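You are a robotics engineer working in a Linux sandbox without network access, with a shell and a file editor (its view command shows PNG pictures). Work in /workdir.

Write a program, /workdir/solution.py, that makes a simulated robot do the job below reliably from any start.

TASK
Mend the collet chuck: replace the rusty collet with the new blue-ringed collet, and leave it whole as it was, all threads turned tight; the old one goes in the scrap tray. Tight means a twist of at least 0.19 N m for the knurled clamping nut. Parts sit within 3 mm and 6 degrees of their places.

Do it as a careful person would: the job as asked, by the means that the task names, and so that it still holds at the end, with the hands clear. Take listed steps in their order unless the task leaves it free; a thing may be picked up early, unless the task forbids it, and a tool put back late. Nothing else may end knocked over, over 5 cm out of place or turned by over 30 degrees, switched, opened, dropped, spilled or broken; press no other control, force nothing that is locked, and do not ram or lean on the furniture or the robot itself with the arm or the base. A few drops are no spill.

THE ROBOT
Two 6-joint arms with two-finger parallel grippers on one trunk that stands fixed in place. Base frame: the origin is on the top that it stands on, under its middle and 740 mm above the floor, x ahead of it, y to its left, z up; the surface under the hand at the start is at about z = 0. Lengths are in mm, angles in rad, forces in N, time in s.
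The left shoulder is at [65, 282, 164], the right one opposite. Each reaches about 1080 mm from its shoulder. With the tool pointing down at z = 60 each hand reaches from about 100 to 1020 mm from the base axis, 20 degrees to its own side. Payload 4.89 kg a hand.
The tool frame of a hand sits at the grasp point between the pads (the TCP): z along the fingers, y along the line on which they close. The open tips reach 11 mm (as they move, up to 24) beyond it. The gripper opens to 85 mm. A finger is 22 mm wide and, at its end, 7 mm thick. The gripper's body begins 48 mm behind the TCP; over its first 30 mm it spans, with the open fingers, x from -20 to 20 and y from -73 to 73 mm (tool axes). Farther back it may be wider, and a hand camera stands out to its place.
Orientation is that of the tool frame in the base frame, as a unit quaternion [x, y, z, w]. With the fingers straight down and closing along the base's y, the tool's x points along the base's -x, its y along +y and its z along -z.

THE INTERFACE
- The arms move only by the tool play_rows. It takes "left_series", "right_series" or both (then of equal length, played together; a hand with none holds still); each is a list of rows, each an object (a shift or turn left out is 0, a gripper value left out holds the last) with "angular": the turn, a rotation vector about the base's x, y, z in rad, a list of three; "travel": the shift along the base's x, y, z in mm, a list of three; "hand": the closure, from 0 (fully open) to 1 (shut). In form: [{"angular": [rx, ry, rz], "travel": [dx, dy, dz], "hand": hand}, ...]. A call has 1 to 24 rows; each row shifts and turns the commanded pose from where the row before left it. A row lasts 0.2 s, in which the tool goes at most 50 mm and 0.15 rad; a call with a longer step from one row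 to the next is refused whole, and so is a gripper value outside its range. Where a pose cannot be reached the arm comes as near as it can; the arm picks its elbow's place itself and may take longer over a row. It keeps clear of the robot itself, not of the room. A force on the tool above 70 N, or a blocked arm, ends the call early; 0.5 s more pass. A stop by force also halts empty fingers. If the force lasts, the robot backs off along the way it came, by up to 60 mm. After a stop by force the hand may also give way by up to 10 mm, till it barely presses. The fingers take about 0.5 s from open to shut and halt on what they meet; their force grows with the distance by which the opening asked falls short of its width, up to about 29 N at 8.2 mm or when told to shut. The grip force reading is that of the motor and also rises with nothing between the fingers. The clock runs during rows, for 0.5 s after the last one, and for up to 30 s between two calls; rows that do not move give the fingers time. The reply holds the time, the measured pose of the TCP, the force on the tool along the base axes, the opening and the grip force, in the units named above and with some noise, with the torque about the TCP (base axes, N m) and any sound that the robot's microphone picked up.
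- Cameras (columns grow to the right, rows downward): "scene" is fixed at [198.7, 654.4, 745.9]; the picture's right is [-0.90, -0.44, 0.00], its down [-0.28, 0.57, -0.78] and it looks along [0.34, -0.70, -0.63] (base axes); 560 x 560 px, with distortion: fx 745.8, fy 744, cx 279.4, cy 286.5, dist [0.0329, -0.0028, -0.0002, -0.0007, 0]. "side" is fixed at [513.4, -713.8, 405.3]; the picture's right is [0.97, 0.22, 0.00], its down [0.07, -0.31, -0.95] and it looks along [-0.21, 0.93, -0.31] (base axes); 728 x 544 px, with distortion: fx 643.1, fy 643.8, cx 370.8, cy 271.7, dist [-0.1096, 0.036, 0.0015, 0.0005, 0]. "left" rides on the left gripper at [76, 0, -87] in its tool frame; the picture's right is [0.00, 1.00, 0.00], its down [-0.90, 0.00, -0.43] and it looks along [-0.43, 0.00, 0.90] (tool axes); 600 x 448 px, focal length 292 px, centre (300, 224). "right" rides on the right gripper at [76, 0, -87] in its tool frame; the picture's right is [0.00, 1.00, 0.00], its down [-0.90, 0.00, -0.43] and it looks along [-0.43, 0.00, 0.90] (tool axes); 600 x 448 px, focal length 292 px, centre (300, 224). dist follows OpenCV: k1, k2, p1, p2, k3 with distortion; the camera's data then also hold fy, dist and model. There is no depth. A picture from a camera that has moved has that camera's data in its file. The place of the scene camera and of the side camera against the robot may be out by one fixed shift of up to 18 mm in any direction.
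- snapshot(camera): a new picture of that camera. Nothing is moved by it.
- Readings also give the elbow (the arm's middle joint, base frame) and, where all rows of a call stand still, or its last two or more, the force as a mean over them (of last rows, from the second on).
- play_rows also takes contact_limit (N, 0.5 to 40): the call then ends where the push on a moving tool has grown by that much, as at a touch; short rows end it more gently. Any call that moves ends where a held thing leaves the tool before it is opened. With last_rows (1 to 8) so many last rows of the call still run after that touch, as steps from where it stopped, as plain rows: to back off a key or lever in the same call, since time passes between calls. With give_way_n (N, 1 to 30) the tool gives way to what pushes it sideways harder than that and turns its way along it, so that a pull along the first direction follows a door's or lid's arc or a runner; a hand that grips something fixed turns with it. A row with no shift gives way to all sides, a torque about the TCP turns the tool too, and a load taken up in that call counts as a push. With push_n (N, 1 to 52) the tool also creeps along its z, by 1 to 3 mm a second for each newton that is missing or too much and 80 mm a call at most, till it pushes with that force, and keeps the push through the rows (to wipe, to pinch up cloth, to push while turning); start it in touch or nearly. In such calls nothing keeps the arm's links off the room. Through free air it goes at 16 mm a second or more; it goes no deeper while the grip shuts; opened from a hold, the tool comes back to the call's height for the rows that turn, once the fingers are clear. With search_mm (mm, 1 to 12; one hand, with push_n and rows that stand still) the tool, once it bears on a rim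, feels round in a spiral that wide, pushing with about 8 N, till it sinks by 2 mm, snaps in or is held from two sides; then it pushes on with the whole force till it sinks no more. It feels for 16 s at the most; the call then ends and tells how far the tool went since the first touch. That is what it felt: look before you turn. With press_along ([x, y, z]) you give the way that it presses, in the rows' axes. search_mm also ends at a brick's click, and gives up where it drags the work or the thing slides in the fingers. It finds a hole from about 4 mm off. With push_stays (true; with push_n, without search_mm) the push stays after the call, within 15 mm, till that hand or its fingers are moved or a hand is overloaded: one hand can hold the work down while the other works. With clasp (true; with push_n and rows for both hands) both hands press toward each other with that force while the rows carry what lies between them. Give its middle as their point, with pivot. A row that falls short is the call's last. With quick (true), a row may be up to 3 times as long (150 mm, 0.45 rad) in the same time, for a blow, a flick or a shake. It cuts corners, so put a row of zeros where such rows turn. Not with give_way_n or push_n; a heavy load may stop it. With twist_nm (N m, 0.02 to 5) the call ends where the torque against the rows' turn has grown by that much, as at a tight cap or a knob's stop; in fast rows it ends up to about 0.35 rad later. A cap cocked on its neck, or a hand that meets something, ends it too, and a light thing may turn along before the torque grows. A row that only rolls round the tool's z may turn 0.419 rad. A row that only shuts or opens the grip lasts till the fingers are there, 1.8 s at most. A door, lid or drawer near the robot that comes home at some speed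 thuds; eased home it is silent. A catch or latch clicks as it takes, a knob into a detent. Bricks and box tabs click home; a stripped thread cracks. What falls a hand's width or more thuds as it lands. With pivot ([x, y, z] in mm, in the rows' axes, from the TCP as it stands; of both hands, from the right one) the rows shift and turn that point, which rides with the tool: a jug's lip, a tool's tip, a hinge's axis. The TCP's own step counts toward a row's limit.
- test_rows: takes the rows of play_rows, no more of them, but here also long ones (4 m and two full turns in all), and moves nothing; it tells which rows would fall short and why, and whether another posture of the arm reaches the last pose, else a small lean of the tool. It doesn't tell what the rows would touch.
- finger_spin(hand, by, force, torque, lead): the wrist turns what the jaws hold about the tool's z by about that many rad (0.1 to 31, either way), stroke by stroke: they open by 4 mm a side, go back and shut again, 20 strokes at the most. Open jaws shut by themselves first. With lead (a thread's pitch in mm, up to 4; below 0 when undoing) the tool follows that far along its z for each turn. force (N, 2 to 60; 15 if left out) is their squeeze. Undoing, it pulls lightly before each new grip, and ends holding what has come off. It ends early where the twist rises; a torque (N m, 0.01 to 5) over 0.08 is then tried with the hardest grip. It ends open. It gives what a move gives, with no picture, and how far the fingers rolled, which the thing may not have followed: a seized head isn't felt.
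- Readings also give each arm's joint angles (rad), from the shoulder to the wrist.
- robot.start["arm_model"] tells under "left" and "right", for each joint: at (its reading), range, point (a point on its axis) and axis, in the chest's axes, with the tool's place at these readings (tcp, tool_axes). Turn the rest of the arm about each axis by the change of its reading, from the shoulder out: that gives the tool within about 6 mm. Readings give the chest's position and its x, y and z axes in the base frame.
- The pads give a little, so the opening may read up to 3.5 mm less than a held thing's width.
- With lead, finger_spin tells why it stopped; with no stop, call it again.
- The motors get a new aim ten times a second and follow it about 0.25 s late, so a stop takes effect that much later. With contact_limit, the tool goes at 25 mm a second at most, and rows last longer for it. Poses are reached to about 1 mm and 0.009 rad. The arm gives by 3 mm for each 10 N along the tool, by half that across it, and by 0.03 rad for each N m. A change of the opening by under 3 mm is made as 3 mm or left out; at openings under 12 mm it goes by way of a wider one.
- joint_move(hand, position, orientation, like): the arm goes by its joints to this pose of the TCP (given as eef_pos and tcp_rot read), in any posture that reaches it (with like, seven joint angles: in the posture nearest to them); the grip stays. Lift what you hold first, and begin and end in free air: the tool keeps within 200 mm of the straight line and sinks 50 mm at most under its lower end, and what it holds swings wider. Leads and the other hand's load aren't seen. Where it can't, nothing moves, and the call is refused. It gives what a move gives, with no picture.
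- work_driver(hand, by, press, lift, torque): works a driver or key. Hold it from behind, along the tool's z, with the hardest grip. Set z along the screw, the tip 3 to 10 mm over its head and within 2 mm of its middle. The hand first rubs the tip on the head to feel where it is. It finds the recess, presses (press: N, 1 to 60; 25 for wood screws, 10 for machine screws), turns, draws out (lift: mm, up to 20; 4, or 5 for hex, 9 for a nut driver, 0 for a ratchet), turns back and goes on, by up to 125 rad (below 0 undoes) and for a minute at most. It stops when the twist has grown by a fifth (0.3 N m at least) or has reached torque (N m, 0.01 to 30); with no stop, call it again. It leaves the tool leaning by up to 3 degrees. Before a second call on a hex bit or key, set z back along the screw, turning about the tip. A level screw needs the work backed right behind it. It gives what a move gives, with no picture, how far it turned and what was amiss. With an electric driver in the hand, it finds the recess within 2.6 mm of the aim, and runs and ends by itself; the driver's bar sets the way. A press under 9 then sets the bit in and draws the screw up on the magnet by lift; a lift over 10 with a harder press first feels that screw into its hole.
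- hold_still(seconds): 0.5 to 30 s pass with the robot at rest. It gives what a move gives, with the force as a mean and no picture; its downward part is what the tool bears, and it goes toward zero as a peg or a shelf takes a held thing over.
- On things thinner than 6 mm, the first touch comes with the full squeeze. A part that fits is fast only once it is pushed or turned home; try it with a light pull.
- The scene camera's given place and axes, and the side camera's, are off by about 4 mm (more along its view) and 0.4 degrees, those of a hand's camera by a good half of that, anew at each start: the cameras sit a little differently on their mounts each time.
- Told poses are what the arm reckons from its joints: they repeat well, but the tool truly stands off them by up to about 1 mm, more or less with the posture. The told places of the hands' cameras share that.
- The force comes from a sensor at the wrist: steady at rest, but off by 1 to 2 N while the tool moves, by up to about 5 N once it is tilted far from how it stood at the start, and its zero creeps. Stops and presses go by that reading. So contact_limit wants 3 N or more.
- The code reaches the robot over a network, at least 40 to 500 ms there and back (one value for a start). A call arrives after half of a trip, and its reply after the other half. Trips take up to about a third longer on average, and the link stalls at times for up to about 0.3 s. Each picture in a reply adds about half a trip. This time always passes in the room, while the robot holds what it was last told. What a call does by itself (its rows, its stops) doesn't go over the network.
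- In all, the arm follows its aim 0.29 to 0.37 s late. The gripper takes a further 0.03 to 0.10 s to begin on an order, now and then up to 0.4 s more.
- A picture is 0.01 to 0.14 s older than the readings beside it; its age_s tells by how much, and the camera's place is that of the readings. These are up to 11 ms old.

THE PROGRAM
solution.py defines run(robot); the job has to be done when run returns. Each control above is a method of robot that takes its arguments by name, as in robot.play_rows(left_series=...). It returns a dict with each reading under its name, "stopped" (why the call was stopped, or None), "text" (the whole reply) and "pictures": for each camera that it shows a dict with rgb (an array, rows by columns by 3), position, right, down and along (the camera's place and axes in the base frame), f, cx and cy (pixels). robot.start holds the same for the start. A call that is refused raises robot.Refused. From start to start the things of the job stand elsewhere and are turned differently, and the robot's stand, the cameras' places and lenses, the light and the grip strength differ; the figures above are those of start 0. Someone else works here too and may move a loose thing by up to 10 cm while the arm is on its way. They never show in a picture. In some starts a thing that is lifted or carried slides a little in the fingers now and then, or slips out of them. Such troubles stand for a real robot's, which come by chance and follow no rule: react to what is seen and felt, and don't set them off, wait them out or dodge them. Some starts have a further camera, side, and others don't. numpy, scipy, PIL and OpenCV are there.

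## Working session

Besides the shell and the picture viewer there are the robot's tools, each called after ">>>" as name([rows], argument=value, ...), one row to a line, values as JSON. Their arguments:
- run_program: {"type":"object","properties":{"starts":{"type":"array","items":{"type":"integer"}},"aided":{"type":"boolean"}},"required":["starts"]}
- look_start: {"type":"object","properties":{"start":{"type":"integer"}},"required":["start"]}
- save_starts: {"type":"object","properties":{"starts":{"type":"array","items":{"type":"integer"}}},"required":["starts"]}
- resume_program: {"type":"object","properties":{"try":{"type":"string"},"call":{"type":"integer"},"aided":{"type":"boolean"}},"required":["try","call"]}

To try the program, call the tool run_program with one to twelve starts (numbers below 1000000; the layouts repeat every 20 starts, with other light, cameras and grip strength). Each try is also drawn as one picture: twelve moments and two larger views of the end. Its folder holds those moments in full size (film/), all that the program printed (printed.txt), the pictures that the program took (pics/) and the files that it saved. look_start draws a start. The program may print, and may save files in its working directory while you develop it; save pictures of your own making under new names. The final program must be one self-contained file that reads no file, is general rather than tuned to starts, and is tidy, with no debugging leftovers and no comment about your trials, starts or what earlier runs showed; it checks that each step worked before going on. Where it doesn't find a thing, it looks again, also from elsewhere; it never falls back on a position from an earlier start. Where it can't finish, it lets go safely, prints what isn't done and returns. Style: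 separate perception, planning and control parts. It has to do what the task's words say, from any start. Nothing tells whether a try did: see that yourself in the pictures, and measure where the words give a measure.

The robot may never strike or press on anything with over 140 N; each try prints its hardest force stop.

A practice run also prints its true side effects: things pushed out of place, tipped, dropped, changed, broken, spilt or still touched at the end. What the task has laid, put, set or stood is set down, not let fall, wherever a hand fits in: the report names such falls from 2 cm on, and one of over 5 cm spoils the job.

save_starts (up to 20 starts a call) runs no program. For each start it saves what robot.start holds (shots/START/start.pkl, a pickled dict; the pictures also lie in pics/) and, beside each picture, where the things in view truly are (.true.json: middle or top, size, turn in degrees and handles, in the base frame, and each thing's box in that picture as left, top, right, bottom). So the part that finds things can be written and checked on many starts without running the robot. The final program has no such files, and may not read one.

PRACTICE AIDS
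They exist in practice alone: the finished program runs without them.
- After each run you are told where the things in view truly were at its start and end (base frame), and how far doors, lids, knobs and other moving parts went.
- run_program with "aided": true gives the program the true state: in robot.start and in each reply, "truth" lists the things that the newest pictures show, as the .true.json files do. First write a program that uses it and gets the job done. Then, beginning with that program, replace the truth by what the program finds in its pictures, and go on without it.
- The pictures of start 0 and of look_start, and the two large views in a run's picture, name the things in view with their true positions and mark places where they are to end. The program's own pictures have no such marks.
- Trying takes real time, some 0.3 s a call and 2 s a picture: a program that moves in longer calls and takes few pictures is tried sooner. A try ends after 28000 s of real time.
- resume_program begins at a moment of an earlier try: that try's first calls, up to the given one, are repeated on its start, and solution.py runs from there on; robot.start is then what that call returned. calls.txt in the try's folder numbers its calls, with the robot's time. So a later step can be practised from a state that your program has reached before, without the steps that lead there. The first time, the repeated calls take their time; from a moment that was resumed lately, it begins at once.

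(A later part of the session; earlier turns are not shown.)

```bash
cd /workdir && sed -n 1040,1360p solution.py
```

```text
        scores = np.minimum(gaps, 90) - [0.01 * np.linalg.norm(park.at - other.at) for park in parks]
        return [parks[i] for i in np.argsort(-scores)[:4] if gaps[i] > now + 5]


# ======================================================================
# Control: one arm
# ======================================================================

ROW_MM = 30.0
GENTLE_MM = 18.0
ROW_RAD = 0.135
ROWS_PER_CALL = 24


class Trouble(Exception):
    """Something has not worked, and may be tried again."""


class Slip(Trouble):
    """The held part has left the fingers."""


class Unfinished(Exception):
    """The job can't go on."""


class Arm:
    """One arm with its gripper and its hand camera."""

    def __init__(self, robot, side):
        self.robot, self.side, self.reply = robot, side, robot.start
        self.shape = ArmShape(robot.start['arm_model'][side], np.array(robot.start['chest position']))
        self.mount = np.zeros(6)
        self.chuck = None                           # the chuck's axis as this arm reckons it
        self.hold = None
        self.trail = collections.deque(maxlen=16)   # its last stops in free air

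    def read(self, name):
        return np.array(self.reply[f'{self.side}_{name}'], float)

    @property
    def at(self):
        return self.read('eef_pos')

    @property
    def rotation(self):
        return Rotation.from_quat(self.read('tcp_rot'))

    @property
    def pose(self):
        yaw, pitch, _ = (self.rotation * TOOL_DOWN.inv()).as_euler('ZYX')
        return Pose(self.at, yaw, pitch)

    @property
    def width(self):
        return float(self.read('gripper_width'))

    @property
    def held_place(self):
        return self.hold.place(self.at, self.rotation)

    def call(self, control, **arguments):
        """Runs one of the robot's controls; gives the reason for which it stopped, if it did."""
        try:
            self.reply = getattr(self.robot, control)(**arguments)
        except self.robot.Refused as refusal:
            raise Trouble(f'{control} was refused: {refusal}') from refusal
        stopped = self.reply['stopped'] or ''
        if self.hold and ('left the tool' in stopped or self.width < self.hold.part.radius):
            self.hold = None
            raise Slip('it slipped out of the fingers')
        return stopped

    def play(self, rows, **limits):
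        for first in range(0, len(rows), ROWS_PER_CALL):
            series = {f'{self.side}_series': rows[first:first + ROWS_PER_CALL]}
            stopped = self.call('play_rows', **series, **limits)
            if stopped:
                return stopped
        return ''

    def rows_through(self, poses):
        frames = [(self.at, self.rotation)] + [(pose.at, pose.rotation) for pose in poses]
        return [{'travel': (at1 - at0).tolist(), 'angular': (turn1 * turn0.inv()).as_rotvec().tolist()}
                for (at0, turn0), (at1, turn1) in zip(frames, frames[1:])]

    def eased_rows(self, goal, width, step):
        start = self.pose
        count = math.ceil(1.5 * max(np.linalg.norm(goal.at - start.at) / step,
                                    self.shape.sweep(start, goal) / ROW_RAD, 1))
        rows = self.rows_through([self.shape.between(start, goal, share * share * (3 - 2 * share))
                                  for share in np.arange(1, count + 1) / count])
        if width is not None and not self.hold:
            rows[0]['hand'] = 1 - width / OPEN
        return rows + [{}]

    def can_follow(self, way):
        """Whether the robot finds a whole way in reach and clear of itself."""
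        poses = way[::-math.ceil(len(way) / ROWS_PER_CALL)][::-1]
        try:
            reply = self.robot.test_rows(**{f'{self.side}_series': self.rows_through(poses)})
        except self.robot.Refused:
            return False
        return 'fall short' not in reply['text']

    def move(self, goal, width=None, step=ROW_MM):
        """Eases the tool through free air to a pose; where it falls short, it goes back."""
        start = self.pose
        for _ in range(2):
            if self.play(self.eased_rows(goal, width, step)):
                raise Trouble(f'the {self.side} hand was stopped on its way')
            if self.pose.is_near(goal, 4, 0.06):
                return
            if not self.pose.is_near(goal, 10, 0.1):
                break
        self.play(self.eased_rows(start, None, step))
        raise Trouble(f'the {self.side} hand fell short of its pose')

    def feel_to(self, goal, limit, beyond=0.0):
        """Goes straight to a point, and slowly on downward, until a touch; tells if there was one."""
        early = 6.0 if beyond else 0.0
        rows = []
        for travel, step in ((goal + early * UP - self.at, 5.0), (-(early + beyond) * UP, 1.5)):
            count = math.ceil(np.linalg.norm(travel) / step)
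            rows += [{'travel': (travel / count).tolist()} for _ in range(count)]
        return bool(self.play(rows, contact_limit=limit))

    def close_in(self, pose):
        """Takes the open fingers from where they wait to a grip."""
        if self.feel_to(pose.at, 6) or not self.pose.is_near(pose, 3, 0.06):
            raise Trouble('the fingers did not get round it')

    def grip(self, width):
        self.play([{'hand': 1 - width / OPEN}])

    def back_off(self):
        """Draws empty fingers back along their length, and lifts a held part straight up."""
        goal = self.pose.at_height(self.at[2] + STANDOFF) if self.hold else self.pose.backed(STANDOFF)
        self.move(goal, step=GENTLE_MM)

    def let_go(self):
        width, self.hold = self.hold.width, None
        self.grip(width + PLAY)
        self.back_off()

    def spin(self, by, **limits):
        """Turns the nut along its thread; gives the angle that was turned and the reason to stop."""
        stopped = self.call('finger_spin', hand=self.side, by=by, force=30,
                            lead=math.copysign(PITCH, by), **limits)
        return float(self.reply.get('fingers rolled', 0)), stopped

    def twist(self, limit):
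        """Grips, twists clockwise up to a limit, and lets go; gives the torque that was borne."""
        unloaded = self.read('torque')[2]
        self.grip(0)
        borne = 0.0
        for _ in range(8):
            self.play([{'angular': [0, 0, -0.012]}, {}, {}])
            borne = max(borne, self.read('torque')[2] - unloaded)
            if borne > limit:
                break
        self.grip(OPEN)
        return borne

    def look(self):
        in_the_way = [self.at + self.rotation.apply(corners) for corners in hand_solids(self.width)]
        if self.hold:
            in_the_way.append(solid(self.hold.part, self.held_place))
        return View(self.robot.snapshot(camera=self.side)['pictures'][self.side], self.mount, in_the_way)

    def look_with_part(self):
        """Takes a picture, and notes from it how the part sits in the fingers."""
        view, part = self.look(), self.hold.part
        place = find_held(view, part, self.held_place, self.rotation.apply([0, 1, 0]))
        if place:
            self.hold = Hold.of(part, place, self.at, self.rotation)
        return view


# ======================================================================
# Control: the job
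# ======================================================================

TRIES = 10
LOOKS = 6
WHOLE_THREAD = 2 * math.pi * THREAD_TURNS
PROOF = 1.3 * TIGHT     # the twist that the nut has to be felt to bear


class Job:
    """The steps of the repair; each one looks whether it has worked."""

    def __init__(self, robot):
        self.arms = {side: Arm(robot, side) for side in OTHER}
        self.arm = self.arms['left']        # the one at work
        self.option = None                  # what it last set out for
        self.bench = BenchMap()
        self.planner = Planner({side: arm.shape for side, arm in self.arms.items()}, self.bench)
        self.fallen = set()                 # the parts that have slipped and not been set down since
        self.screwed_on = WHOLE_THREAD      # how far the nut is on its thread, in rad
        self.borne = 0.0                    # the twist that it was last tried with

    def steps(self):
        return [
            ('find the chuck, the scrap tray and the new collet', self.survey),
            ('take off the nut', lambda: self.bring(NUT, self.set_aside, self.is_aside)),
            ('take off the thrust ring', lambda: self.bring(RING, self.set_aside, self.is_aside)),
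            ('put the rusty collet in the tray', lambda: self.bring(OLD, self.scrap, self.is_scrapped)),
            ('put in the new collet', lambda: self.bring(NEW, self.fit, self.is_seated)),
            ('put on the thrust ring', lambda: self.bring(RING, self.fit, self.is_seated)),
            ('put on the nut and tighten it', lambda: self.bring(NUT, self.screw_on, self.is_tight, RING)),
        ]

    # Going about

    def travel(self, option, make_room=True):
        """Takes a hand to an option's stop, the other arm out of its way; tells if there was a way."""
        arm, other = self.arms[option.side], self.arms[OTHER[option.side]]
        for stops in self.planner.routes(arm.side, arm.pose, option.stop, arm.hold):
            way = arm.shape.along([arm.pose, *stops, option.pose])
            for park in self.planner.parks_clear_of(arm.side, way, other.pose) if make_room else ():
                if self.travel(Option(park, side=other.side), make_room=False):
                    break
            if self.planner.room_beside(arm.side, way, other.pose) > -AMPLE and arm.can_follow(way):
                for stop in stops:
                    arm.move(stop, option.width, GENTLE_MM if arm.hold else ROW_MM)
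                    arm.trail.append(stop)
                return True
        return False

    def rate(self, options, part=None, side=None):
        """The best option with its hand; the hand at work, little turned, is favoured."""
        handed = []
        for option in options:
            for hand in [side or option.side] if side or option.side else self.arms:
                arm = self.arms[hand]
                roll = arm.shape.roll(option.pose)
                cost = 0.7 * (abs(roll) + abs(roll - arm.shape.roll(arm.pose))) + 2 * (arm is not self.arm)
                handed.append(option._replace(side=hand, cost=option.cost + cost))
        return self.planner.best(handed, part)

    def come_out(self):
        """Takes the lower hand up over the chuck; if it is hemmed in, back the way it came first."""
        arm = min(self.arms.values(), key=lambda arm: arm.at[2])
        hub = Option(Pose(point(self.bench.chuck, OVER), arm.shape.heading(self.bench.chuck)), side=arm.side)
        while not self.travel(hub) and arm.trail:
            stop = arm.trail.pop()
            if arm.can_follow(arm.shape.along([arm.pose, stop])):
                arm.move(stop, step=GENTLE_MM)
            else:
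                arm.trail.clear()

    def go(self, options, part=None, side=None):
        """Goes to the best option that a hand can get to, and gives it."""
        for failed in range(min(2 * len(options), TRIES)):
            if failed == 3:
                self.come_out()
            option = self.rate(options, part, side)
            if option is None:
                break
            self.arm, self.option = self.arms[option.side], option
            if self.travel(option):
                return option
            self.planner.failures.append(option)
        raise Trouble('no hand can get there')

    def carry_over(self, spots, height):
        """Brings the held part to a height over one of some (spot, cost), and looks."""
        hold = self.arm.hold
        self.go([setting_down(hold, spot, yaw, height)._replace(cost=cost)
                 for spot, cost in spots for yaw in (self.arm.pose.yaw, *YAWS)], hold.part, self.arm.side)
        return self.arm.look_with_part()

    # Finding things

    def survey(self):
        for arm in self.arms.values():
            arm.move(arm.pose.at_height(max(HIGH, arm.at[2])), OPEN)
        views, nuts, trays = [], [], []
        for view in self.views_from([lookout] for lookout in self.planner.lookouts()):
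            views.append(view)
            nuts += filter(None, [find_chuck(view)])
            trays += filter(None, [find_tray(view)])
            if len(views) >= 4 and nuts and any(tray.fit > 0.6 for tray in trays):
                break
        if not nuts or not trays:
            raise Unfinished(f'the {"scrap tray" if nuts else "chuck"} is not to be seen')
        self.bench.chuck = max(nuts, key=lambda nut: nut.fit).at[:2]
        self.bench.tray = max(trays, key=lambda tray: tray.fit)
        spinner = self.planner.spinner()
        for side in (OTHER[spinner], spinner):
            self.measure_chuck(self.arms[side])
        for part in (OLD, RING, NUT):
            self.bench.parts[part] = Place(point(self.bench.chuck, SEAT[part]))
        self.search(NEW, views)

    def views_from(self, choices, side=None):
        """A picture for each choice of poses that a hand can get to; the bench is mapped from them."""
        for options in choices:
            try:
                self.go(options, side=side)
            except Trouble:
                continue
            view = self.arm.look()
            self.bench.add(view)
            yield view

    def measure_chuck(self, arm):
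        """Finds the chuck's axis, and with it how this arm's camera sits on its mount."""
        chuck = self.bench.chuck
        for turn in (2.0, 1.5, 2.4):
            choices = [[Option(Pose(point(chuck, z), arm.shape.heading(chuck) + roll + more), 20 * abs(more))
                        for more in (0, -0.3, 0.3, -0.6, 0.6)]
                       for roll, z in ((0, 190), (turn, 135), (0, 122), (-turn, 135))]
            found = calibrate(list(self.views_from(choices, arm.side)), chuck)
            if found:
                arm.mount, arm.chuck = found
                self.bench.chuck = arm.chuck
                return
        raise Unfinished(f'the {arm.side} camera does not make out the chuck')
```

```bash
cd /workdir && sed -n 1360,1646p solution.py
```

```text
    def sight(self, part, view):
        """Where a picture shows a part, or None."""
        last, place = self.bench.parts[part], None
        if level_gap(last.at, self.bench.chuck) < 45:
            place = find_on_chuck(view, part, self.arm.chuck)
        elif level_gap(last.at, self.bench.tray.at) < 90:
            tray = find_tray(view)
            if tray and tray.fit > 0.5:
                self.bench.tray = tray
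                place = find_in_tray(view, part, tray)
        place = place or find_loose(view, part)
        again = find_again(view, part, last) if last.fit else None
        if again and again.fit > (place.fit + 0.07 if place else 0):
            place = again
        return self.note(part, place, [view])

    def note(self, part, place, views):
        """Puts a place that was found on the map, with the ring the right way round, and gives it."""
        if place and part is RING:
            top = self.bench.parts[RING].axis
            for view in views:
                top = ring_top(view, place, top)
            place = place._replace(axis=top)
        if place:
            self.bench.parts[part] = place
        return place

    def inspect(self, part, spot):
        """Looks at a spot from one side after another, until it is plain how a part rests there."""
        views, found = [], []
        for view in self.views_from(viewpoints(spot, OVER, yaws[:2]) for yaws in np.split(YAWS, 4)):
            views.append(view)
            found.append(self.sight(part, view))
            if is_plain(part, found[-1]):
                return found[-1]
        if len(views) > 1:
            found.append(find_leaning(views, part, spot))
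        return self.note(part, max(filter(None, found), key=lambda p: p.fit, default=None), views)

    def search(self, part, views=()):
        """Looks for a part all over the bench, and from close by at whatever might be it."""
        fallen, tried = part in self.bench.parts, []
        lookouts = self.views_from([lookout] for lookout in self.planner.lookouts())
        for view in itertools.chain(views, lookouts):
            for spot in [spot for spot in likely_spots(view, part, fallen)
                         if all(level_gap(spot, other) > 25 for other in tried)][:2]:
                tried.append(spot)
                if fallen:
                    place = self.inspect(part, spot)
                else:
                    close = list(self.views_from([viewpoints(spot, 130)]))
                    place = close and self.note(part, find_loose(close[0], part), close)
                if place:
                    return place
        raise Unfinished(f'the {part.name} is not to be seen')

    def locate(self, part):
        """Finds a part: from where the hand is, else from all round its last place, else anywhere."""
        return (self.sight(part, self.arm.look()) or self.inspect(part, self.bench.parts[part].at)
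                or self.search(part))

    # Moving a part

    def bring(self, part, put, is_there, beneath=None):
        """Fetches a part and puts it somewhere, until it is seen to be there.

        Should it knock off the part that belongs beneath it, that one is put back first.
        """
        self.planner.failures.clear()
        for _ in range(TRIES):
            try:
                if not self.arm.hold:
                    self.fetch(part)
                put()
            except Trouble as trouble:
                print(f'The {part.name}: {trouble}.')
                self.recover(part, trouble)
            if self.arm.hold:
                continue
            place = self.locate(part)
            if is_there(part, place):
                if part in self.fallen:
                    print(f'The {part.name} is left where it fell.')
                return
            if beneath and self.is_aside(part, place) and not self.is_seated(beneath, self.locate(beneath)):
                self.bring(beneath, self.fit, self.is_seated)
        raise Unfinished(f'the {part.name} is not in its place after {TRIES} tries')

    def recover(self, part, trouble):
        """Gets the hand free and empty again."""
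        if isinstance(trouble, Slip):
            self.fallen.add(part)
            self.bench.parts[part] = Place(point(self.arm.at, part.half))
        else:
            self.planner.failures.append(self.option)
        try:
            if not self.arm.hold:
                self.arm.grip(self.option.width)
            if self.arm.at[2] < OVER - 20:
                self.arm.back_off()
            if self.arm.hold:
                self.set_aside()
        except Slip as slip:
            self.recover(part, slip)
        except Trouble as further:
            print(f'The {part.name}: {further}.')

    def grips_for(self, part, place):
        """The grips from which the part can go on to where it is wanted."""
        options = grips(part, place)
        if part is NUT and self.screwed_on:
            spinner = self.planner.spinner()
            return [option._replace(side=spinner) for option in options if not option.pose.pitch]
        if part is OLD:
            goal = self.rate([option._replace(cost=option.cost + cost)
                              for spot, cost in tray_spots(self.bench.tray)
                              for option in grips(part, Place(spot + part.half * UP))], part)
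            if goal is None:
                raise Unfinished('no hand reaches the scrap tray')
            if not self.is_aside(part, place):
                return [option._replace(side=goal.side, cost=200 * abs(option.pose.pitch - goal.pose.pitch))
                        for option in options]
            return [option._replace(side=side, cost=15 * abs(option.pose.pitch) + 20 * (side != goal.side))
                    for option in options for side in self.arms]
        return options

    def reach_for(self, part):
        """Brings open fingers round a part, following it if it is moved meanwhile; gives its place."""
        place = self.bench.parts[part]
        for _ in range(LOOKS):
            option = self.go(self.grips_for(part, place), part)
            before, place = place, self.sight(part, self.arm.look())
            if before.agrees_with(place):
                self.arm.close_in(gripping(part, place, option.pose.yaw, option.pose.pitch).pose)
                before, place = place, self.sight(part, self.arm.look()) or place
                if before.agrees_with(place):
                    return place
                self.arm.back_off()
            if not is_plain(part, place):
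                self.planner.failures.append(option)
                place = self.inspect(part, (place or before).at) or self.search(part)
        raise Trouble('it does not stay in its place')

    def fetch(self, part):
        """Ends with the part loose in the hand at work."""
        place = self.reach_for(part)
        arm = self.arm
        hold = Hold.of(part, place, arm.at, arm.rotation).centred()
        if part is NUT and not self.is_aside(part, place):
            self.unscrew()
        else:
            arm.grip(0)
        if not -6 < arm.width - hold.width < 2.5:
            raise Trouble(f'the fingers closed to {arm.width:.0f} mm, which is not its width')
        arm.hold = hold

    def unscrew(self):
        """Turns the nut back until a light pull lifts it off."""
        left = self.screwed_on and self.screwed_on + 2.0
        for _ in range(2 * TRIES):
            if left > 0.5:
                turned, stopped = self.arm.spin(-float(np.clip(left, 2.5, 31)))
                left = 0.0 if 'come off' in stopped else left + turned
                self.screwed_on = max(left, 0.0)
                continue
            start = self.arm.pose
            self.arm.grip(0)
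            if not self.arm.play([{'travel': [0, 0, 1.5]}] * 5, contact_limit=10):
                self.screwed_on = 0.0
                return
            self.arm.grip(self.option.width)
            self.arm.move(start)
            left = 2.5
        raise Trouble('it does not come off its thread')

    def stand_on(self, foot, leeway):
        """Lowers the held part until it rests on a point, and lets go of it there."""
        arm = self.arm
        pose = arm.hold.standing_on(foot, arm.pose.yaw)
        arm.move(pose.at_height(arm.at[2]))
        for push in (4, 8):     # the firmer push takes it past a rub on the way in
            if not arm.feel_to(pose.at, push, beyond=leeway + 3):
                raise Trouble('it found nothing to rest on')
            if arm.at[2] - pose.at[2] < leeway:
                break
        else:
            raise Trouble('it met something above its place')
        self.bench.parts[arm.hold.part] = arm.held_place
        self.fallen.discard(arm.hold.part)
        arm.let_go()

    def set_aside(self):
        part = self.arm.hold.part
        spots = self.planner.free_spots(self.arm.side, part)
        while spots:
            view = self.carry_over(spots, SMALL + HEADROOM)
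            spot = point(self.arm.held_place.at, 0)
            if is_bare(view, spot, part.radius + 20):
                return self.stand_on(spot, 10)
            spots = [(other, cost) for other, cost in spots if level_gap(other, spot) > 30]
        raise Trouble('there is no bare spot for it')

    def scrap(self):
        """Stands the held part in the tray, following the tray if it is moved meanwhile."""
        height = 60
        for _ in range(LOOKS):
            before = self.bench.tray
            tray = find_tray(self.carry_over(tray_spots(before), height))
            self.bench.tray = tray or before
            if tray and tray.fit > 0.35 and level_gap(before.at, tray.at) < 8 and height == 60:
                return self.stand_on(point(self.arm.held_place.at, TRAY_FLOOR), 10)
            height = 60 if tray and tray.fit > 0.35 else 200
        raise Trouble('the scrap tray is not to be seen')

    def fit(self):
        """Puts the held part on the chuck; one that is held askew is stood up for a new grip."""
        arm, part = self.arm, self.arm.hold.part
        foot = point(arm.chuck, REST[part] - part.half)
        if abs(arm.hold.swing) < 0.2:
            self.carry_over([(foot, 0.0)], ENTRY[part] + 12 - foot[2])
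        if abs(arm.hold.swing) > 0.12:
            self.set_aside()
        else:
            self.stand_on(foot, 4.5)

    def screw_on(self):
        """Puts the nut on its thread and turns it until it bears well over the twist asked for."""
        self.borne = 0.0
        self.fit()
        if self.is_aside(NUT, self.locate(NUT)):
            return
        arm = self.arms[self.planner.spinner()]
        loose, home = (Place(point(arm.chuck, z)) for z in (REST[NUT], SEAT[NUT]))
        option = self.go([gripping(NUT, loose, yaw)._replace(width=OPEN) for yaw in YAWS], NUT, arm.side)
        arm.close_in(option.pose)
        while self.screwed_on < 2 * WHOLE_THREAD and self.borne < PROOF:
            turned, stopped = arm.spin(31, torque=2.4 * TIGHT)
            self.screwed_on += max(turned, 2.0)
            if stopped:
                arm.move(gripping(NUT, home, option.pose.yaw).pose, OPEN)
                self.borne = arm.twist(1.2 * PROOF)
        arm.back_off()

    # Checks

    def is_aside(self, part, place):
        return level_gap(place.at, self.bench.chuck) > part.radius

    def is_scrapped(self, part, place):
        """In the tray, and set down there unless the fingers can't get at it again."""
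        return (depth_in_tray(self.bench.tray, place.at) > 5
                and (part not in self.fallen or len(self.planner.failures) > 3))

    def is_seated(self, part, place):
        return (level_gap(place.at, self.arm.chuck) < 2.5 and abs(place.at[2] - SEAT[part]) < 2.5
                and place.tilt < 0.1)

    def is_tight(self, part, place):
        return self.is_seated(part, place) and self.screwed_on > 0.8 * WHOLE_THREAD and self.borne >= PROOF

    def stand_clear(self):
        """Sets down what is still held, and raises both hands."""
        with contextlib.suppress(Trouble):
            if self.arm.hold:
                self.set_aside()
        for arm in self.arms.values():
            with contextlib.suppress(Trouble):
                if arm.hold:
                    arm.feel_to(point(arm.at, 10), 4)
                    arm.let_go()
                arm.move(arm.pose.at_height(max(HIGH, arm.at[2])), OPEN)


def run(robot):
    job = Job(robot)
    steps = job.steps()
    try:
        while steps:
            name, step = steps[0]
            step()
            print(f'Done: {name}.')
            del steps[0]
        print(f'The nut bore a twist of {job.borne:.2f} N m.')
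    except (Trouble, Unfinished) as trouble:
        print(f'Stopped: {trouble}. Not done: {"; ".join(name for name, _ in steps)}.')
    job.stand_clear()
```

>>> run_program(starts=[100,101,102,103,104,105,106,107,108,109,110,111])

```text
start 100: the program ran to its end; ended at 739 s after 246 calls; force stops 0; side effects: none; picture: runs/031_start100/film.png
truly, at the start (base frame, mm): new blue-ringed collet middle [432.0, 78.0, 22.0], turned -166.0 degrees; brass thrust ring middle [320.0, 50.0, 94.0], turned -90.0 degrees; knurled clamping nut middle [320.0, 50.0, 85.0], turned -90.0 degrees; rusty collet middle [320.0, 50.0, 69.0], turned -90.0 degrees; scrap tray top [397.0, -104.0, 4.0], turned -79.0 degrees; leaflet middle [655.0, 150.0, 133.0], turned -98.0 degrees; new green-ringed collet middle [340.0, 236.0, 27.0], turned -90.0 degrees; scrap tray middle [397.0, -104.0, 15.0], turned -79.0 degrees; new yellow-ringed collet middle [340.0, 364.0, 27.0], turned -90.0 degrees
truly, at the end (base frame, mm): new blue-ringed collet middle [320.0, 51.0, 69.0], turned 172.0 degrees; brass thrust ring middle [320.0, 50.0, 94.0], turned -120.0 degrees; knurled clamping nut middle [320.0, 50.0, 85.0], turned -14.0 degrees; rusty collet middle [396.0, -106.0, 26.0], turned -90.0 degrees; scrap tray top [397.0, -104.0, 4.0], turned -79.0 degrees; new green-ringed collet middle [340.0, 236.0, 27.0], turned -90.0 degrees; scrap tray middle [397.0, -104.0, 15.0], turned -79.0 degrees; leaflet middle [655.0, 150.0, 133.0], turned -98.0 degrees; new yellow-ringed collet middle [340.0, 364.0, 27.0], turned -90.0 degrees
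Done: find the chuck, the scrap tray and the new collet.
Done: take off the nut.
Done: take off the thrust ring.
Done: put the rusty collet in the tray.
Done: put in the new collet.
The thrust ring: the fingers closed to 0 mm, which is not its width.
The thrust ring: it slipped out of the fingers.
The thrust ring: it slipped out of the fingers.
Done: put on the thrust ring.
Done: put on the nut and tighten it.
The nut bore a twist of 0.31 N m.

start 101: the program ran to its end; ended at 570 s after 187 calls; force stops 0; side effects: none; picture: runs/031_start101/film.png
truly, at the start (base frame, mm): new blue-ringed collet middle [136.0, 147.0, 22.0], turned -158.0 degrees; brass thrust ring middle [320.0, 50.0, 94.0], turned -90.0 degrees; knurled clamping nut middle [320.0, 50.0, 85.0], turned -90.0 degrees; scrap tray top [291.0, -218.0, 4.0], turned -118.0 degrees; leaflet middle [642.0, 38.0, 133.0], turned -86.0 degrees; new green-ringed collet middle [340.0, 236.0, 27.0], turned -90.0 degrees; new yellow-ringed collet middle [340.0, 364.0, 27.0], turned -90.0 degrees; scrap tray middle [291.0, -218.0, 15.0], turned -118.0 degrees
truly, at the end (base frame, mm): new blue-ringed collet middle [320.0, 50.0, 69.0], turned -158.0 degrees; brass thrust ring middle [320.0, 50.0, 94.0], turned -67.0 degrees; knurled clamping nut middle [320.0, 50.0, 85.0], turned 2.0 degrees; rusty collet middle [289.0, -222.0, 26.0], turned -112.0 degrees; scrap tray top [291.0, -218.0, 4.0], turned -118.0 degrees; new green-ringed collet middle [340.0, 236.0, 27.0], turned -90.0 degrees; leaflet middle [642.0, 38.0, 133.0], turned -86.0 degrees; scrap tray middle [291.0, -218.0, 15.0], turned -118.0 degrees; new yellow-ringed collet middle [340.0, 364.0, 27.0],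 turned -90.0 degrees
Done: find the chuck, the scrap tray and the new collet.
Done: take off the nut.
Done: take off the thrust ring.
Done: put the rusty collet in the tray.
Done: put in the new collet.
Done: put on the thrust ring.
Done: put on the nut and tighten it.
The nut bore a twist of 0.64 N m.

start 102: the program ran to its end; ended at 623 s after 210 calls; force stops 0; side effects: none; picture: runs/031_start102/film.png
truly, at the start (base frame, mm): new blue-ringed collet middle [167.0, 64.0, 22.0], turned 103.0 degrees; brass thrust ring middle [320.0, 0.0, 94.0], turned -90.0 degrees; knurled clamping nut middle [320.0, 0.0, 85.0], turned -90.0 degrees; rusty collet middle [320.0, 0.0, 69.0], turned -90.0 degrees; scrap tray top [233.0, -177.0, 4.0], turned -133.0 degrees; leaflet middle [648.0, 111.0, 133.0], turned -100.0 degrees; new green-ringed collet middle [340.0, 186.0, 27.0], turned -90.0 degrees; new yellow-ringed collet middle [340.0, 314.0, 27.0], turned -90.0 degrees; scrap tray middle [233.0, -177.0, 15.0], turned -133.0 degrees
truly, at the end (base frame, mm): new blue-ringed collet middle [320.0, 0.0, 69.0], turned 82.0 degrees; brass thrust ring middle [320.0, 0.0, 94.0], turned -68.0 degrees; knurled clamping nut middle [320.0, 0.0, 85.0], turned -36.0 degrees; rusty collet middle [233.0, -178.0, 26.0], turned -113.0 degrees; scrap tray top [233.0, -177.0, 4.0], turned -133.0 degrees; scrap tray middle [233.0, -177.0, 15.0], turned -133.0 degrees; new green-ringed collet middle [340.0, 186.0, 27.0], turned -90.0 degrees; leaflet middle [648.0, 111.0, 133.0], turned -100.0 degrees; new yellow-ringed collet middle [340.0, 314.0, 27.0], turned -90.0 degrees
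Done: find the chuck, the scrap tray and the new collet.
Done: take off the nut.
Done: take off the thrust ring.
Done: put the rusty collet in the tray.
Done: put in the new collet.
Done: put on the thrust ring.
Done: put on the nut and tighten it.
The nut bore a twist of 0.47 N m.

start 103: the program ran to its end; ended at 602 s after 195 calls; force stops 0; side effects: none; picture: runs/031_start103/film.png
truly, at the start (base frame, mm): new blue-ringed collet middle [264.0, 285.0, 22.0], turned 158.0 degrees; brass thrust ring middle [320.0, 50.0, 94.0], turned -90.0 degrees; knurled clamping nut middle [320.0, 50.0, 85.0], turned -90.0 degrees; scrap tray top [243.0, -128.0, 4.0], turned -103.0 degrees; leaflet middle [565.0, 145.0, 133.0], turned -108.0 degrees; new yellow-ringed collet middle [340.0, 364.0, 27.0], turned -90.0 degrees; new green-ringed collet middle [340.0, 236.0, 27.0], turned -90.0 degrees; masking tape middle [660.0, 570.0, 13.0], turned -72.0 degrees; scrap tray middle [243.0, -128.0, 15.0], turned -103.0 degrees
truly, at the end (base frame, mm): new blue-ringed collet middle [320.0, 50.0, 69.0], turned 158.0 degrees; brass thrust ring middle [320.0, 51.0, 94.0], turned -113.0 degrees; knurled clamping nut middle [320.0, 50.0, 85.0], turned -23.0 degrees; rusty collet middle [245.0, -128.0, 26.0], turned -113.0 degrees; scrap tray top [243.0, -128.0, 4.0], turned -103.0 degrees; new green-ringed collet middle [340.0, 236.0, 27.0], turned -90.0 degrees; scrap tray middle [243.0, -128.0, 15.0], turned -103.0 degrees; leaflet middle [565.0, 145.0, 133.0], turned -108.0 degrees; new yellow-ringed collet middle [340.0, 364.0, 27.0], turned -90.0 degrees
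Done: find the chuck, the scrap tray and the new collet.
Done: take off the nut.
Done: take off the thrust ring.
Done: put the rusty collet in the tray.
Done: put in the new collet.
Done: put on the thrust ring.
Done: put on the nut and tighten it.
The nut bore a twist of 0.38 N m.

start 104: the program ran to its end; ended at 701 s after 246 calls; force stops 0; side effects: none; picture: runs/031_start104/film.png
truly, at the start (base frame, mm): new blue-ringed collet middle [98.0, 235.0, 22.0], turned -154.0 degrees; brass thrust ring middle [220.0, 100.0, 94.0], turned -90.0 degrees; knurled clamping nut middle [220.0, 100.0, 85.0], turned -90.0 degrees; rusty collet middle [220.0, 100.0, 69.0], turned -90.0 degrees; scrap tray top [204.0, -133.0, 4.0], turned -61.0 degrees; leaflet middle [497.0, 158.0, 133.0], turned -82.0 degrees; masking tape middle [560.0, 620.0, 13.0], turned -72.0 degrees; scrap tray middle [204.0, -133.0, 15.0], turned -61.0 degrees; new yellow-ringed collet middle [240.0, 414.0, 27.0], turned -90.0 degrees; new green-ringed collet middle [240.0, 286.0, 27.0], turned -90.0 degrees
truly, at the end (base frame, mm): new blue-ringed collet middle [220.0, 100.0, 69.0], turned 162.0 degrees; brass thrust ring middle [219.0, 100.0, 94.0], turned -91.0 degrees; knurled clamping nut middle [220.0, 100.0, 85.0], turned -16.0 degrees; rusty collet middle [205.0, -133.0, 26.0], turned -113.0 degrees; scrap tray top [204.0, -133.0, 4.0], turned -61.0 degrees; new green-ringed collet middle [240.0, 286.0, 27.0], turned -90.0 degrees; scrap tray middle [204.0, -133.0, 15.0], turned -61.0 degrees; leaflet middle [497.0, 158.0, 133.0], turned -82.0 degrees; new yellow-ringed collet middle [240.0, 414.0, 27.0], turned -90.0 degrees
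Done: find the chuck, the scrap tray and the new collet.
Done: take off the nut.
Done: take off the thrust ring.
Done: put the rusty collet in the tray.
Done: put in the new collet.
Done: put on the thrust ring.
Done: put on the nut and tighten it.
The nut bore a twist of 0.29 N m.

start 105: the program ran to its end; ended at 613 s after 201 calls; force stops 0; side effects: none; picture: runs/031_start105/film.png
truly, at the start (base frame, mm): new blue-ringed collet middle [299.0, 114.0, 22.0], turned -141.0 degrees; brass thrust ring middle [170.0, 0.0, 94.0], turned -90.0 degrees; knurled clamping nut middle [170.0, 0.0, 85.0], turned -90.0 degrees; leaflet middle [474.0, -11.0, 133.0], turned -79.0 degrees
truly, at the end (base frame, mm): new blue-ringed collet middle [170.0, 0.0, 69.0], turned -163.0 degrees; brass thrust ring middle [170.0, -1.0, 94.0], turned -90.0 degrees; knurled clamping nut middle [170.0, 0.0, 85.0], turned 33.0 degrees; rusty collet middle [57.0, -180.0, 26.0], turned -112.0 degrees; scrap tray top [63.0, -184.0, 4.0], turned -117.0 degrees; new green-ringed collet middle [190.0, 186.0, 27.0], turned -90.0 degrees; leaflet middle [474.0, -11.0, 133.0], turned -79.0 degrees; scrap tray middle [63.0, -184.0, 15.0], turned -117.0 degrees; new yellow-ringed collet middle [190.0, 314.0, 27.0], turned -90.0 degrees
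Done: find the chuck, the scrap tray and the new collet.
Done: take off the nut.
The thrust ring: it slipped out of the fingers.
Done: take off the thrust ring.
Done: put the rusty collet in the tray.
Done: put in the new collet.
Done: put on the thrust ring.
Done: put on the nut and tighten it.
The nut bore a twist of 0.30 N m.

start 106: the program ran to its end; ended at 632 s after 210 calls; force stops 0; side effects: none; picture: runs/031_start106/film.png
truly, at the start (base frame, mm): new blue-ringed collet middle [344.0, -167.0, 22.0], turned 119.0 degrees; brass thrust ring middle [220.0, -100.0, 94.0], turned -90.0 degrees; knurled clamping nut middle [220.0, -100.0, 85.0], turned -90.0 degrees; rusty collet middle [220.0, -100.0, 69.0], turned -90.0 degrees; scrap tray top [249.0, -386.0, 4.0], turned -98.0 degrees; leaflet middle [535.0, -118.0, 133.0], turned -103.0 degrees; scrap tray middle [249.0, -386.0, 15.0], turned -98.0 degrees; new green-ringed collet middle [240.0, 86.0, 27.0], turned -90.0 degrees
truly, at the end (base frame, mm): new blue-ringed collet middle [220.0, -100.0, 69.0], turned 119.0 degrees; brass thrust ring middle [221.0, -100.0, 94.0], turned 154.0 degrees; knurled clamping nut middle [220.0, -100.0, 85.0], turned 28.0 degrees; rusty collet middle [248.0, -388.0, 26.0], turned -90.0 degrees; scrap tray top [249.0, -386.0, 4.0], turned -98.0 degrees; new yellow-ringed collet middle [240.0, 214.0, 27.0], turned -90.0 degrees; new green-ringed collet middle [240.0, 86.0, 27.0], turned -90.0 degrees; leaflet middle [535.0, -118.0, 133.0], turned -103.0 degrees; scrap tray middle [249.0, -386.0, 15.0], turned -98.0 degrees
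Done: find the chuck, the scrap tray and the new collet.
Done: take off the nut.
Done: take off the thrust ring.
Done: put the rusty collet in the tray.
Done: put in the new collet.
Done: put on the thrust ring.
Done: put on the nut and tighten it.
The nut bore a twist of 0.27 N m.

start 107: the program ran to its end; ended at 563 s after 197 calls; force stops 0; side effects: none; picture: runs/031_start107/film.png
truly, at the start (base frame, mm): new blue-ringed collet middle [402.0, 97.0, 22.0], turned -132.0 degrees; brass thrust ring middle [270.0, -50.0, 94.0], turned -90.0 degrees; knurled clamping nut middle [270.0, -50.0, 85.0], turned -90.0 degrees; scrap tray top [342.0, -255.0, 4.0], turned -112.0 degrees; leaflet middle [593.0, -171.0, 133.0], turned -88.0 degrees; new green-ringed collet middle [290.0, 136.0, 27.0], turned -90.0 degrees; new yellow-ringed collet middle [290.0, 264.0, 27.0], turned -90.0 degrees
truly, at the end (base frame, mm): new blue-ringed collet middle [270.0, -50.0, 69.0], turned -154.0 degrees; brass thrust ring middle [270.0, -50.0, 94.0], turned -90.0 degrees; knurled clamping nut middle [270.0, -50.0, 85.0], turned -84.0 degrees; rusty collet middle [340.0, -257.0, 26.0], turned -90.0 degrees; scrap tray top [342.0, -255.0, 4.0], turned -112.0 degrees; new green-ringed collet middle [290.0, 136.0, 27.0], turned -90.0 degrees; scrap tray middle [342.0, -255.0, 15.0], turned -112.0 degrees; leaflet middle [593.0, -171.0, 133.0], turned -88.0 degrees; new yellow-ringed collet middle [290.0, 264.0, 27.0], turned -90.0 degrees
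Done: find the chuck, the scrap tray and the new collet.
Done: take off the nut.
Done: take off the thrust ring.
Done: put the rusty collet in the tray.
Done: put in the new collet.
Done: put on the thrust ring.
Done: put on the nut and tighten it.
The nut bore a twist of 0.29 N m.

start 108: the program ran to its end; ended at 549 s after 187 calls; force stops 0; side effects: none; picture: runs/031_start108/film.png
truly, at the start (base frame, mm): new blue-ringed collet middle [209.0, 154.0, 22.0], turned -36.0 degrees; brass thrust ring middle [320.0, -100.0, 94.0], turned -90.0 degrees; knurled clamping nut middle [320.0, -100.0, 85.0], turned -90.0 degrees; rusty collet middle [320.0, -100.0, 69.0], turned -90.0 degrees; scrap tray top [307.0, -278.0, 4.0], turned -86.0 degrees; leaflet middle [585.0, -199.0, 133.0], turned -96.0 degrees; new green-ringed collet middle [340.0, 86.0, 27.0], turned -90.0 degrees; scrap tray middle [307.0, -278.0, 15.0], turned -86.0 degrees; new yellow-ringed collet middle [340.0, 214.0, 27.0], turned -90.0 degrees
truly, at the end (base frame, mm): new blue-ringed collet middle [320.0, -100.0, 69.0], turned -36.0 degrees; brass thrust ring middle [320.0, -100.0, 94.0], turned -90.0 degrees; knurled clamping nut middle [320.0, -100.0, 85.0], turned 24.0 degrees; rusty collet middle [306.0, -276.0, 26.0], turned -113.0 degrees; scrap tray top [307.0, -278.0, 4.0], turned -86.0 degrees; new green-ringed collet middle [340.0, 86.0, 27.0], turned -90.0 degrees; leaflet middle [585.0, -199.0, 133.0], turned -96.0 degrees; scrap tray middle [307.0, -278.0, 15.0], turned -86.0 degrees; new yellow-ringed collet middle [340.0, 214.0, 27.0], turned -90.0 degrees
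Done: find the chuck, the scrap tray and the new collet.
Done: take off the nut.
Done: take off the thrust ring.
Done: put the rusty collet in the tray.
Done: put in the new collet.
Done: put on the thrust ring.
Done: put on the nut and tighten it.
The nut bore a twist of 0.32 N m.

start 109: the program ran to its end; ended at 596 s after 194 calls; force stops 0; side effects: none; picture: runs/031_start109/film.png
truly, at the start (base frame, mm): new blue-ringed collet middle [375.0, 50.0, 22.0], turned 42.0 degrees; brass thrust ring middle [270.0, -50.0, 94.0], turned -90.0 degrees; knurled clamping nut middle [270.0, -50.0, 85.0], turned -90.0 degrees; rusty collet middle [270.0, -50.0, 69.0], turned -90.0 degrees; scrap tray top [186.0, -264.0, 4.0], turned -104.0 degrees; leaflet middle [563.0, -133.0, 133.0], turned -85.0 degrees; new green-ringed collet middle [290.0, 136.0, 27.0], turned -90.0 degrees; scrap tray middle [186.0, -264.0, 15.0], turned -104.0 degrees
truly, at the end (base frame, mm): new blue-ringed collet middle [270.0, -50.0, 69.0], turned 42.0 degrees; brass thrust ring middle [269.0, -50.0, 94.0], turned -91.0 degrees; knurled clamping nut middle [270.0, -50.0, 85.0], turned -58.0 degrees; rusty collet middle [183.0, -263.0, 26.0], turned -113.0 degrees; scrap tray top [187.0, -264.0, 4.0], turned -104.0 degrees; scrap tray middle [187.0, -264.0, 15.0], turned -104.0 degrees; new green-ringed collet middle [290.0, 136.0, 27.0], turned -90.0 degrees; leaflet middle [563.0, -133.0, 133.0], turned -85.0 degrees; new yellow-ringed collet middle [290.0, 264.0, 27.0], turned -90.0 degrees
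Done: find the chuck, the scrap tray and the new collet.
Done: take off the nut.
Done: take off the thrust ring.
Done: put the rusty collet in the tray.
Done: put in the new collet.
Done: put on the thrust ring.
Done: put on the nut and tighten it.
The nut bore a twist of 0.32 N m.

start 110: the program ran to its end; ended at 674 s after 248 calls; force stops 0; side effects: none; picture: runs/031_start110/film.png
truly, at the start (base frame, mm): new blue-ringed collet middle [188.0, 355.0, 22.0], turned 125.0 degrees; brass thrust ring middle [270.0, 100.0, 94.0], turned -90.0 degrees; knurled clamping nut middle [270.0, 100.0, 85.0], turned -90.0 degrees; rusty collet middle [270.0, 100.0, 69.0], turned -90.0 degrees; scrap tray top [382.0, -210.0, 4.0], turned -122.0 degrees; masking tape middle [610.0, 620.0, 13.0], turned -72.0 degrees; leaflet middle [545.0, 160.0, 133.0], turned -100.0 degrees; scrap tray middle [382.0, -210.0, 15.0], turned -122.0 degrees; new yellow-ringed collet middle [290.0, 414.0, 27.0], turned -90.0 degrees
truly, at the end (base frame, mm): new blue-ringed collet middle [270.0, 100.0, 69.0], turned 14.0 degrees; brass thrust ring middle [270.0, 100.0, 94.0], turned -69.0 degrees; knurled clamping nut middle [270.0, 100.0, 85.0], turned -16.0 degrees; rusty collet middle [385.0, -210.0, 26.0], turned -113.0 degrees; scrap tray top [382.0, -210.0, 4.0], turned -122.0 degrees; new green-ringed collet middle [290.0, 286.0, 27.0], turned -90.0 degrees; leaflet middle [545.0, 160.0, 133.0], turned -100.0 degrees; scrap tray middle [382.0, -210.0, 15.0], turned -122.0 degrees; new yellow-ringed collet middle [290.0, 414.0, 27.0], turned -90.0 degrees
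Done: find the chuck, the scrap tray and the new collet.
Done: take off the nut.
Done: take off the thrust ring.
Done: put the rusty collet in the tray.
Done: put in the new collet.
The thrust ring: the fingers did not get round it.
Done: put on the thrust ring.
Done: put on the nut and tighten it.
The nut bore a twist of 0.33 N m.

start 111: the program ran to its end; ended at 595 s after 198 calls; force stops 0; side effects: none; picture: runs/031_start111/film.png
truly, at the start (base frame, mm): new blue-ringed collet middle [423.0, 299.0, 22.0], turned 60.0 degrees; brass thrust ring middle [320.0, 50.0, 94.0], turned -90.0 degrees; knurled clamping nut middle [320.0, 50.0, 85.0], turned -90.0 degrees; rusty collet middle [320.0, 50.0, 69.0], turned -90.0 degrees; scrap tray top [241.0, -149.0, 4.0], turned -59.0 degrees; leaflet middle [536.0, 4.0, 133.0], turned -91.0 degrees; masking tape middle [660.0, 570.0, 13.0], turned -72.0 degrees; new yellow-ringed collet middle [340.0, 364.0, 27.0], turned -90.0 degrees; new green-ringed collet middle [340.0, 236.0, 27.0], turned -90.0 degrees; scrap tray middle [241.0, -149.0, 15.0], turned -59.0 degrees
truly, at the end (base frame, mm): new blue-ringed collet middle [320.0, 50.0, 69.0], turned 15.0 degrees; brass thrust ring middle [320.0, 50.0, 94.0], turned -113.0 degrees; knurled clamping nut middle [320.0, 50.0, 85.0], turned -45.0 degrees; rusty collet middle [240.0, -148.0, 26.0], turned -115.0 degrees; scrap tray top [241.0, -149.0, 4.0], turned -59.0 degrees; leaflet middle [536.0, 4.0, 133.0], turned -91.0 degrees; new green-ringed collet middle [340.0, 236.0, 27.0], turned -90.0 degrees; scrap tray middle [241.0, -149.0, 15.0], turned -59.0 degrees; new yellow-ringed collet middle [340.0, 364.0, 27.0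], turned -90.0 degrees
Done: find the chuck, the scrap tray and the new collet.
Done: take off the nut.
Done: take off the thrust ring.
The rusty collet: it slipped out of the fingers.
Done: put the rusty collet in the tray.
Done: put in the new collet.
Done: put on the thrust ring.
Done: put on the nut and tighten it.
The nut bore a twist of 0.41 N m.
```

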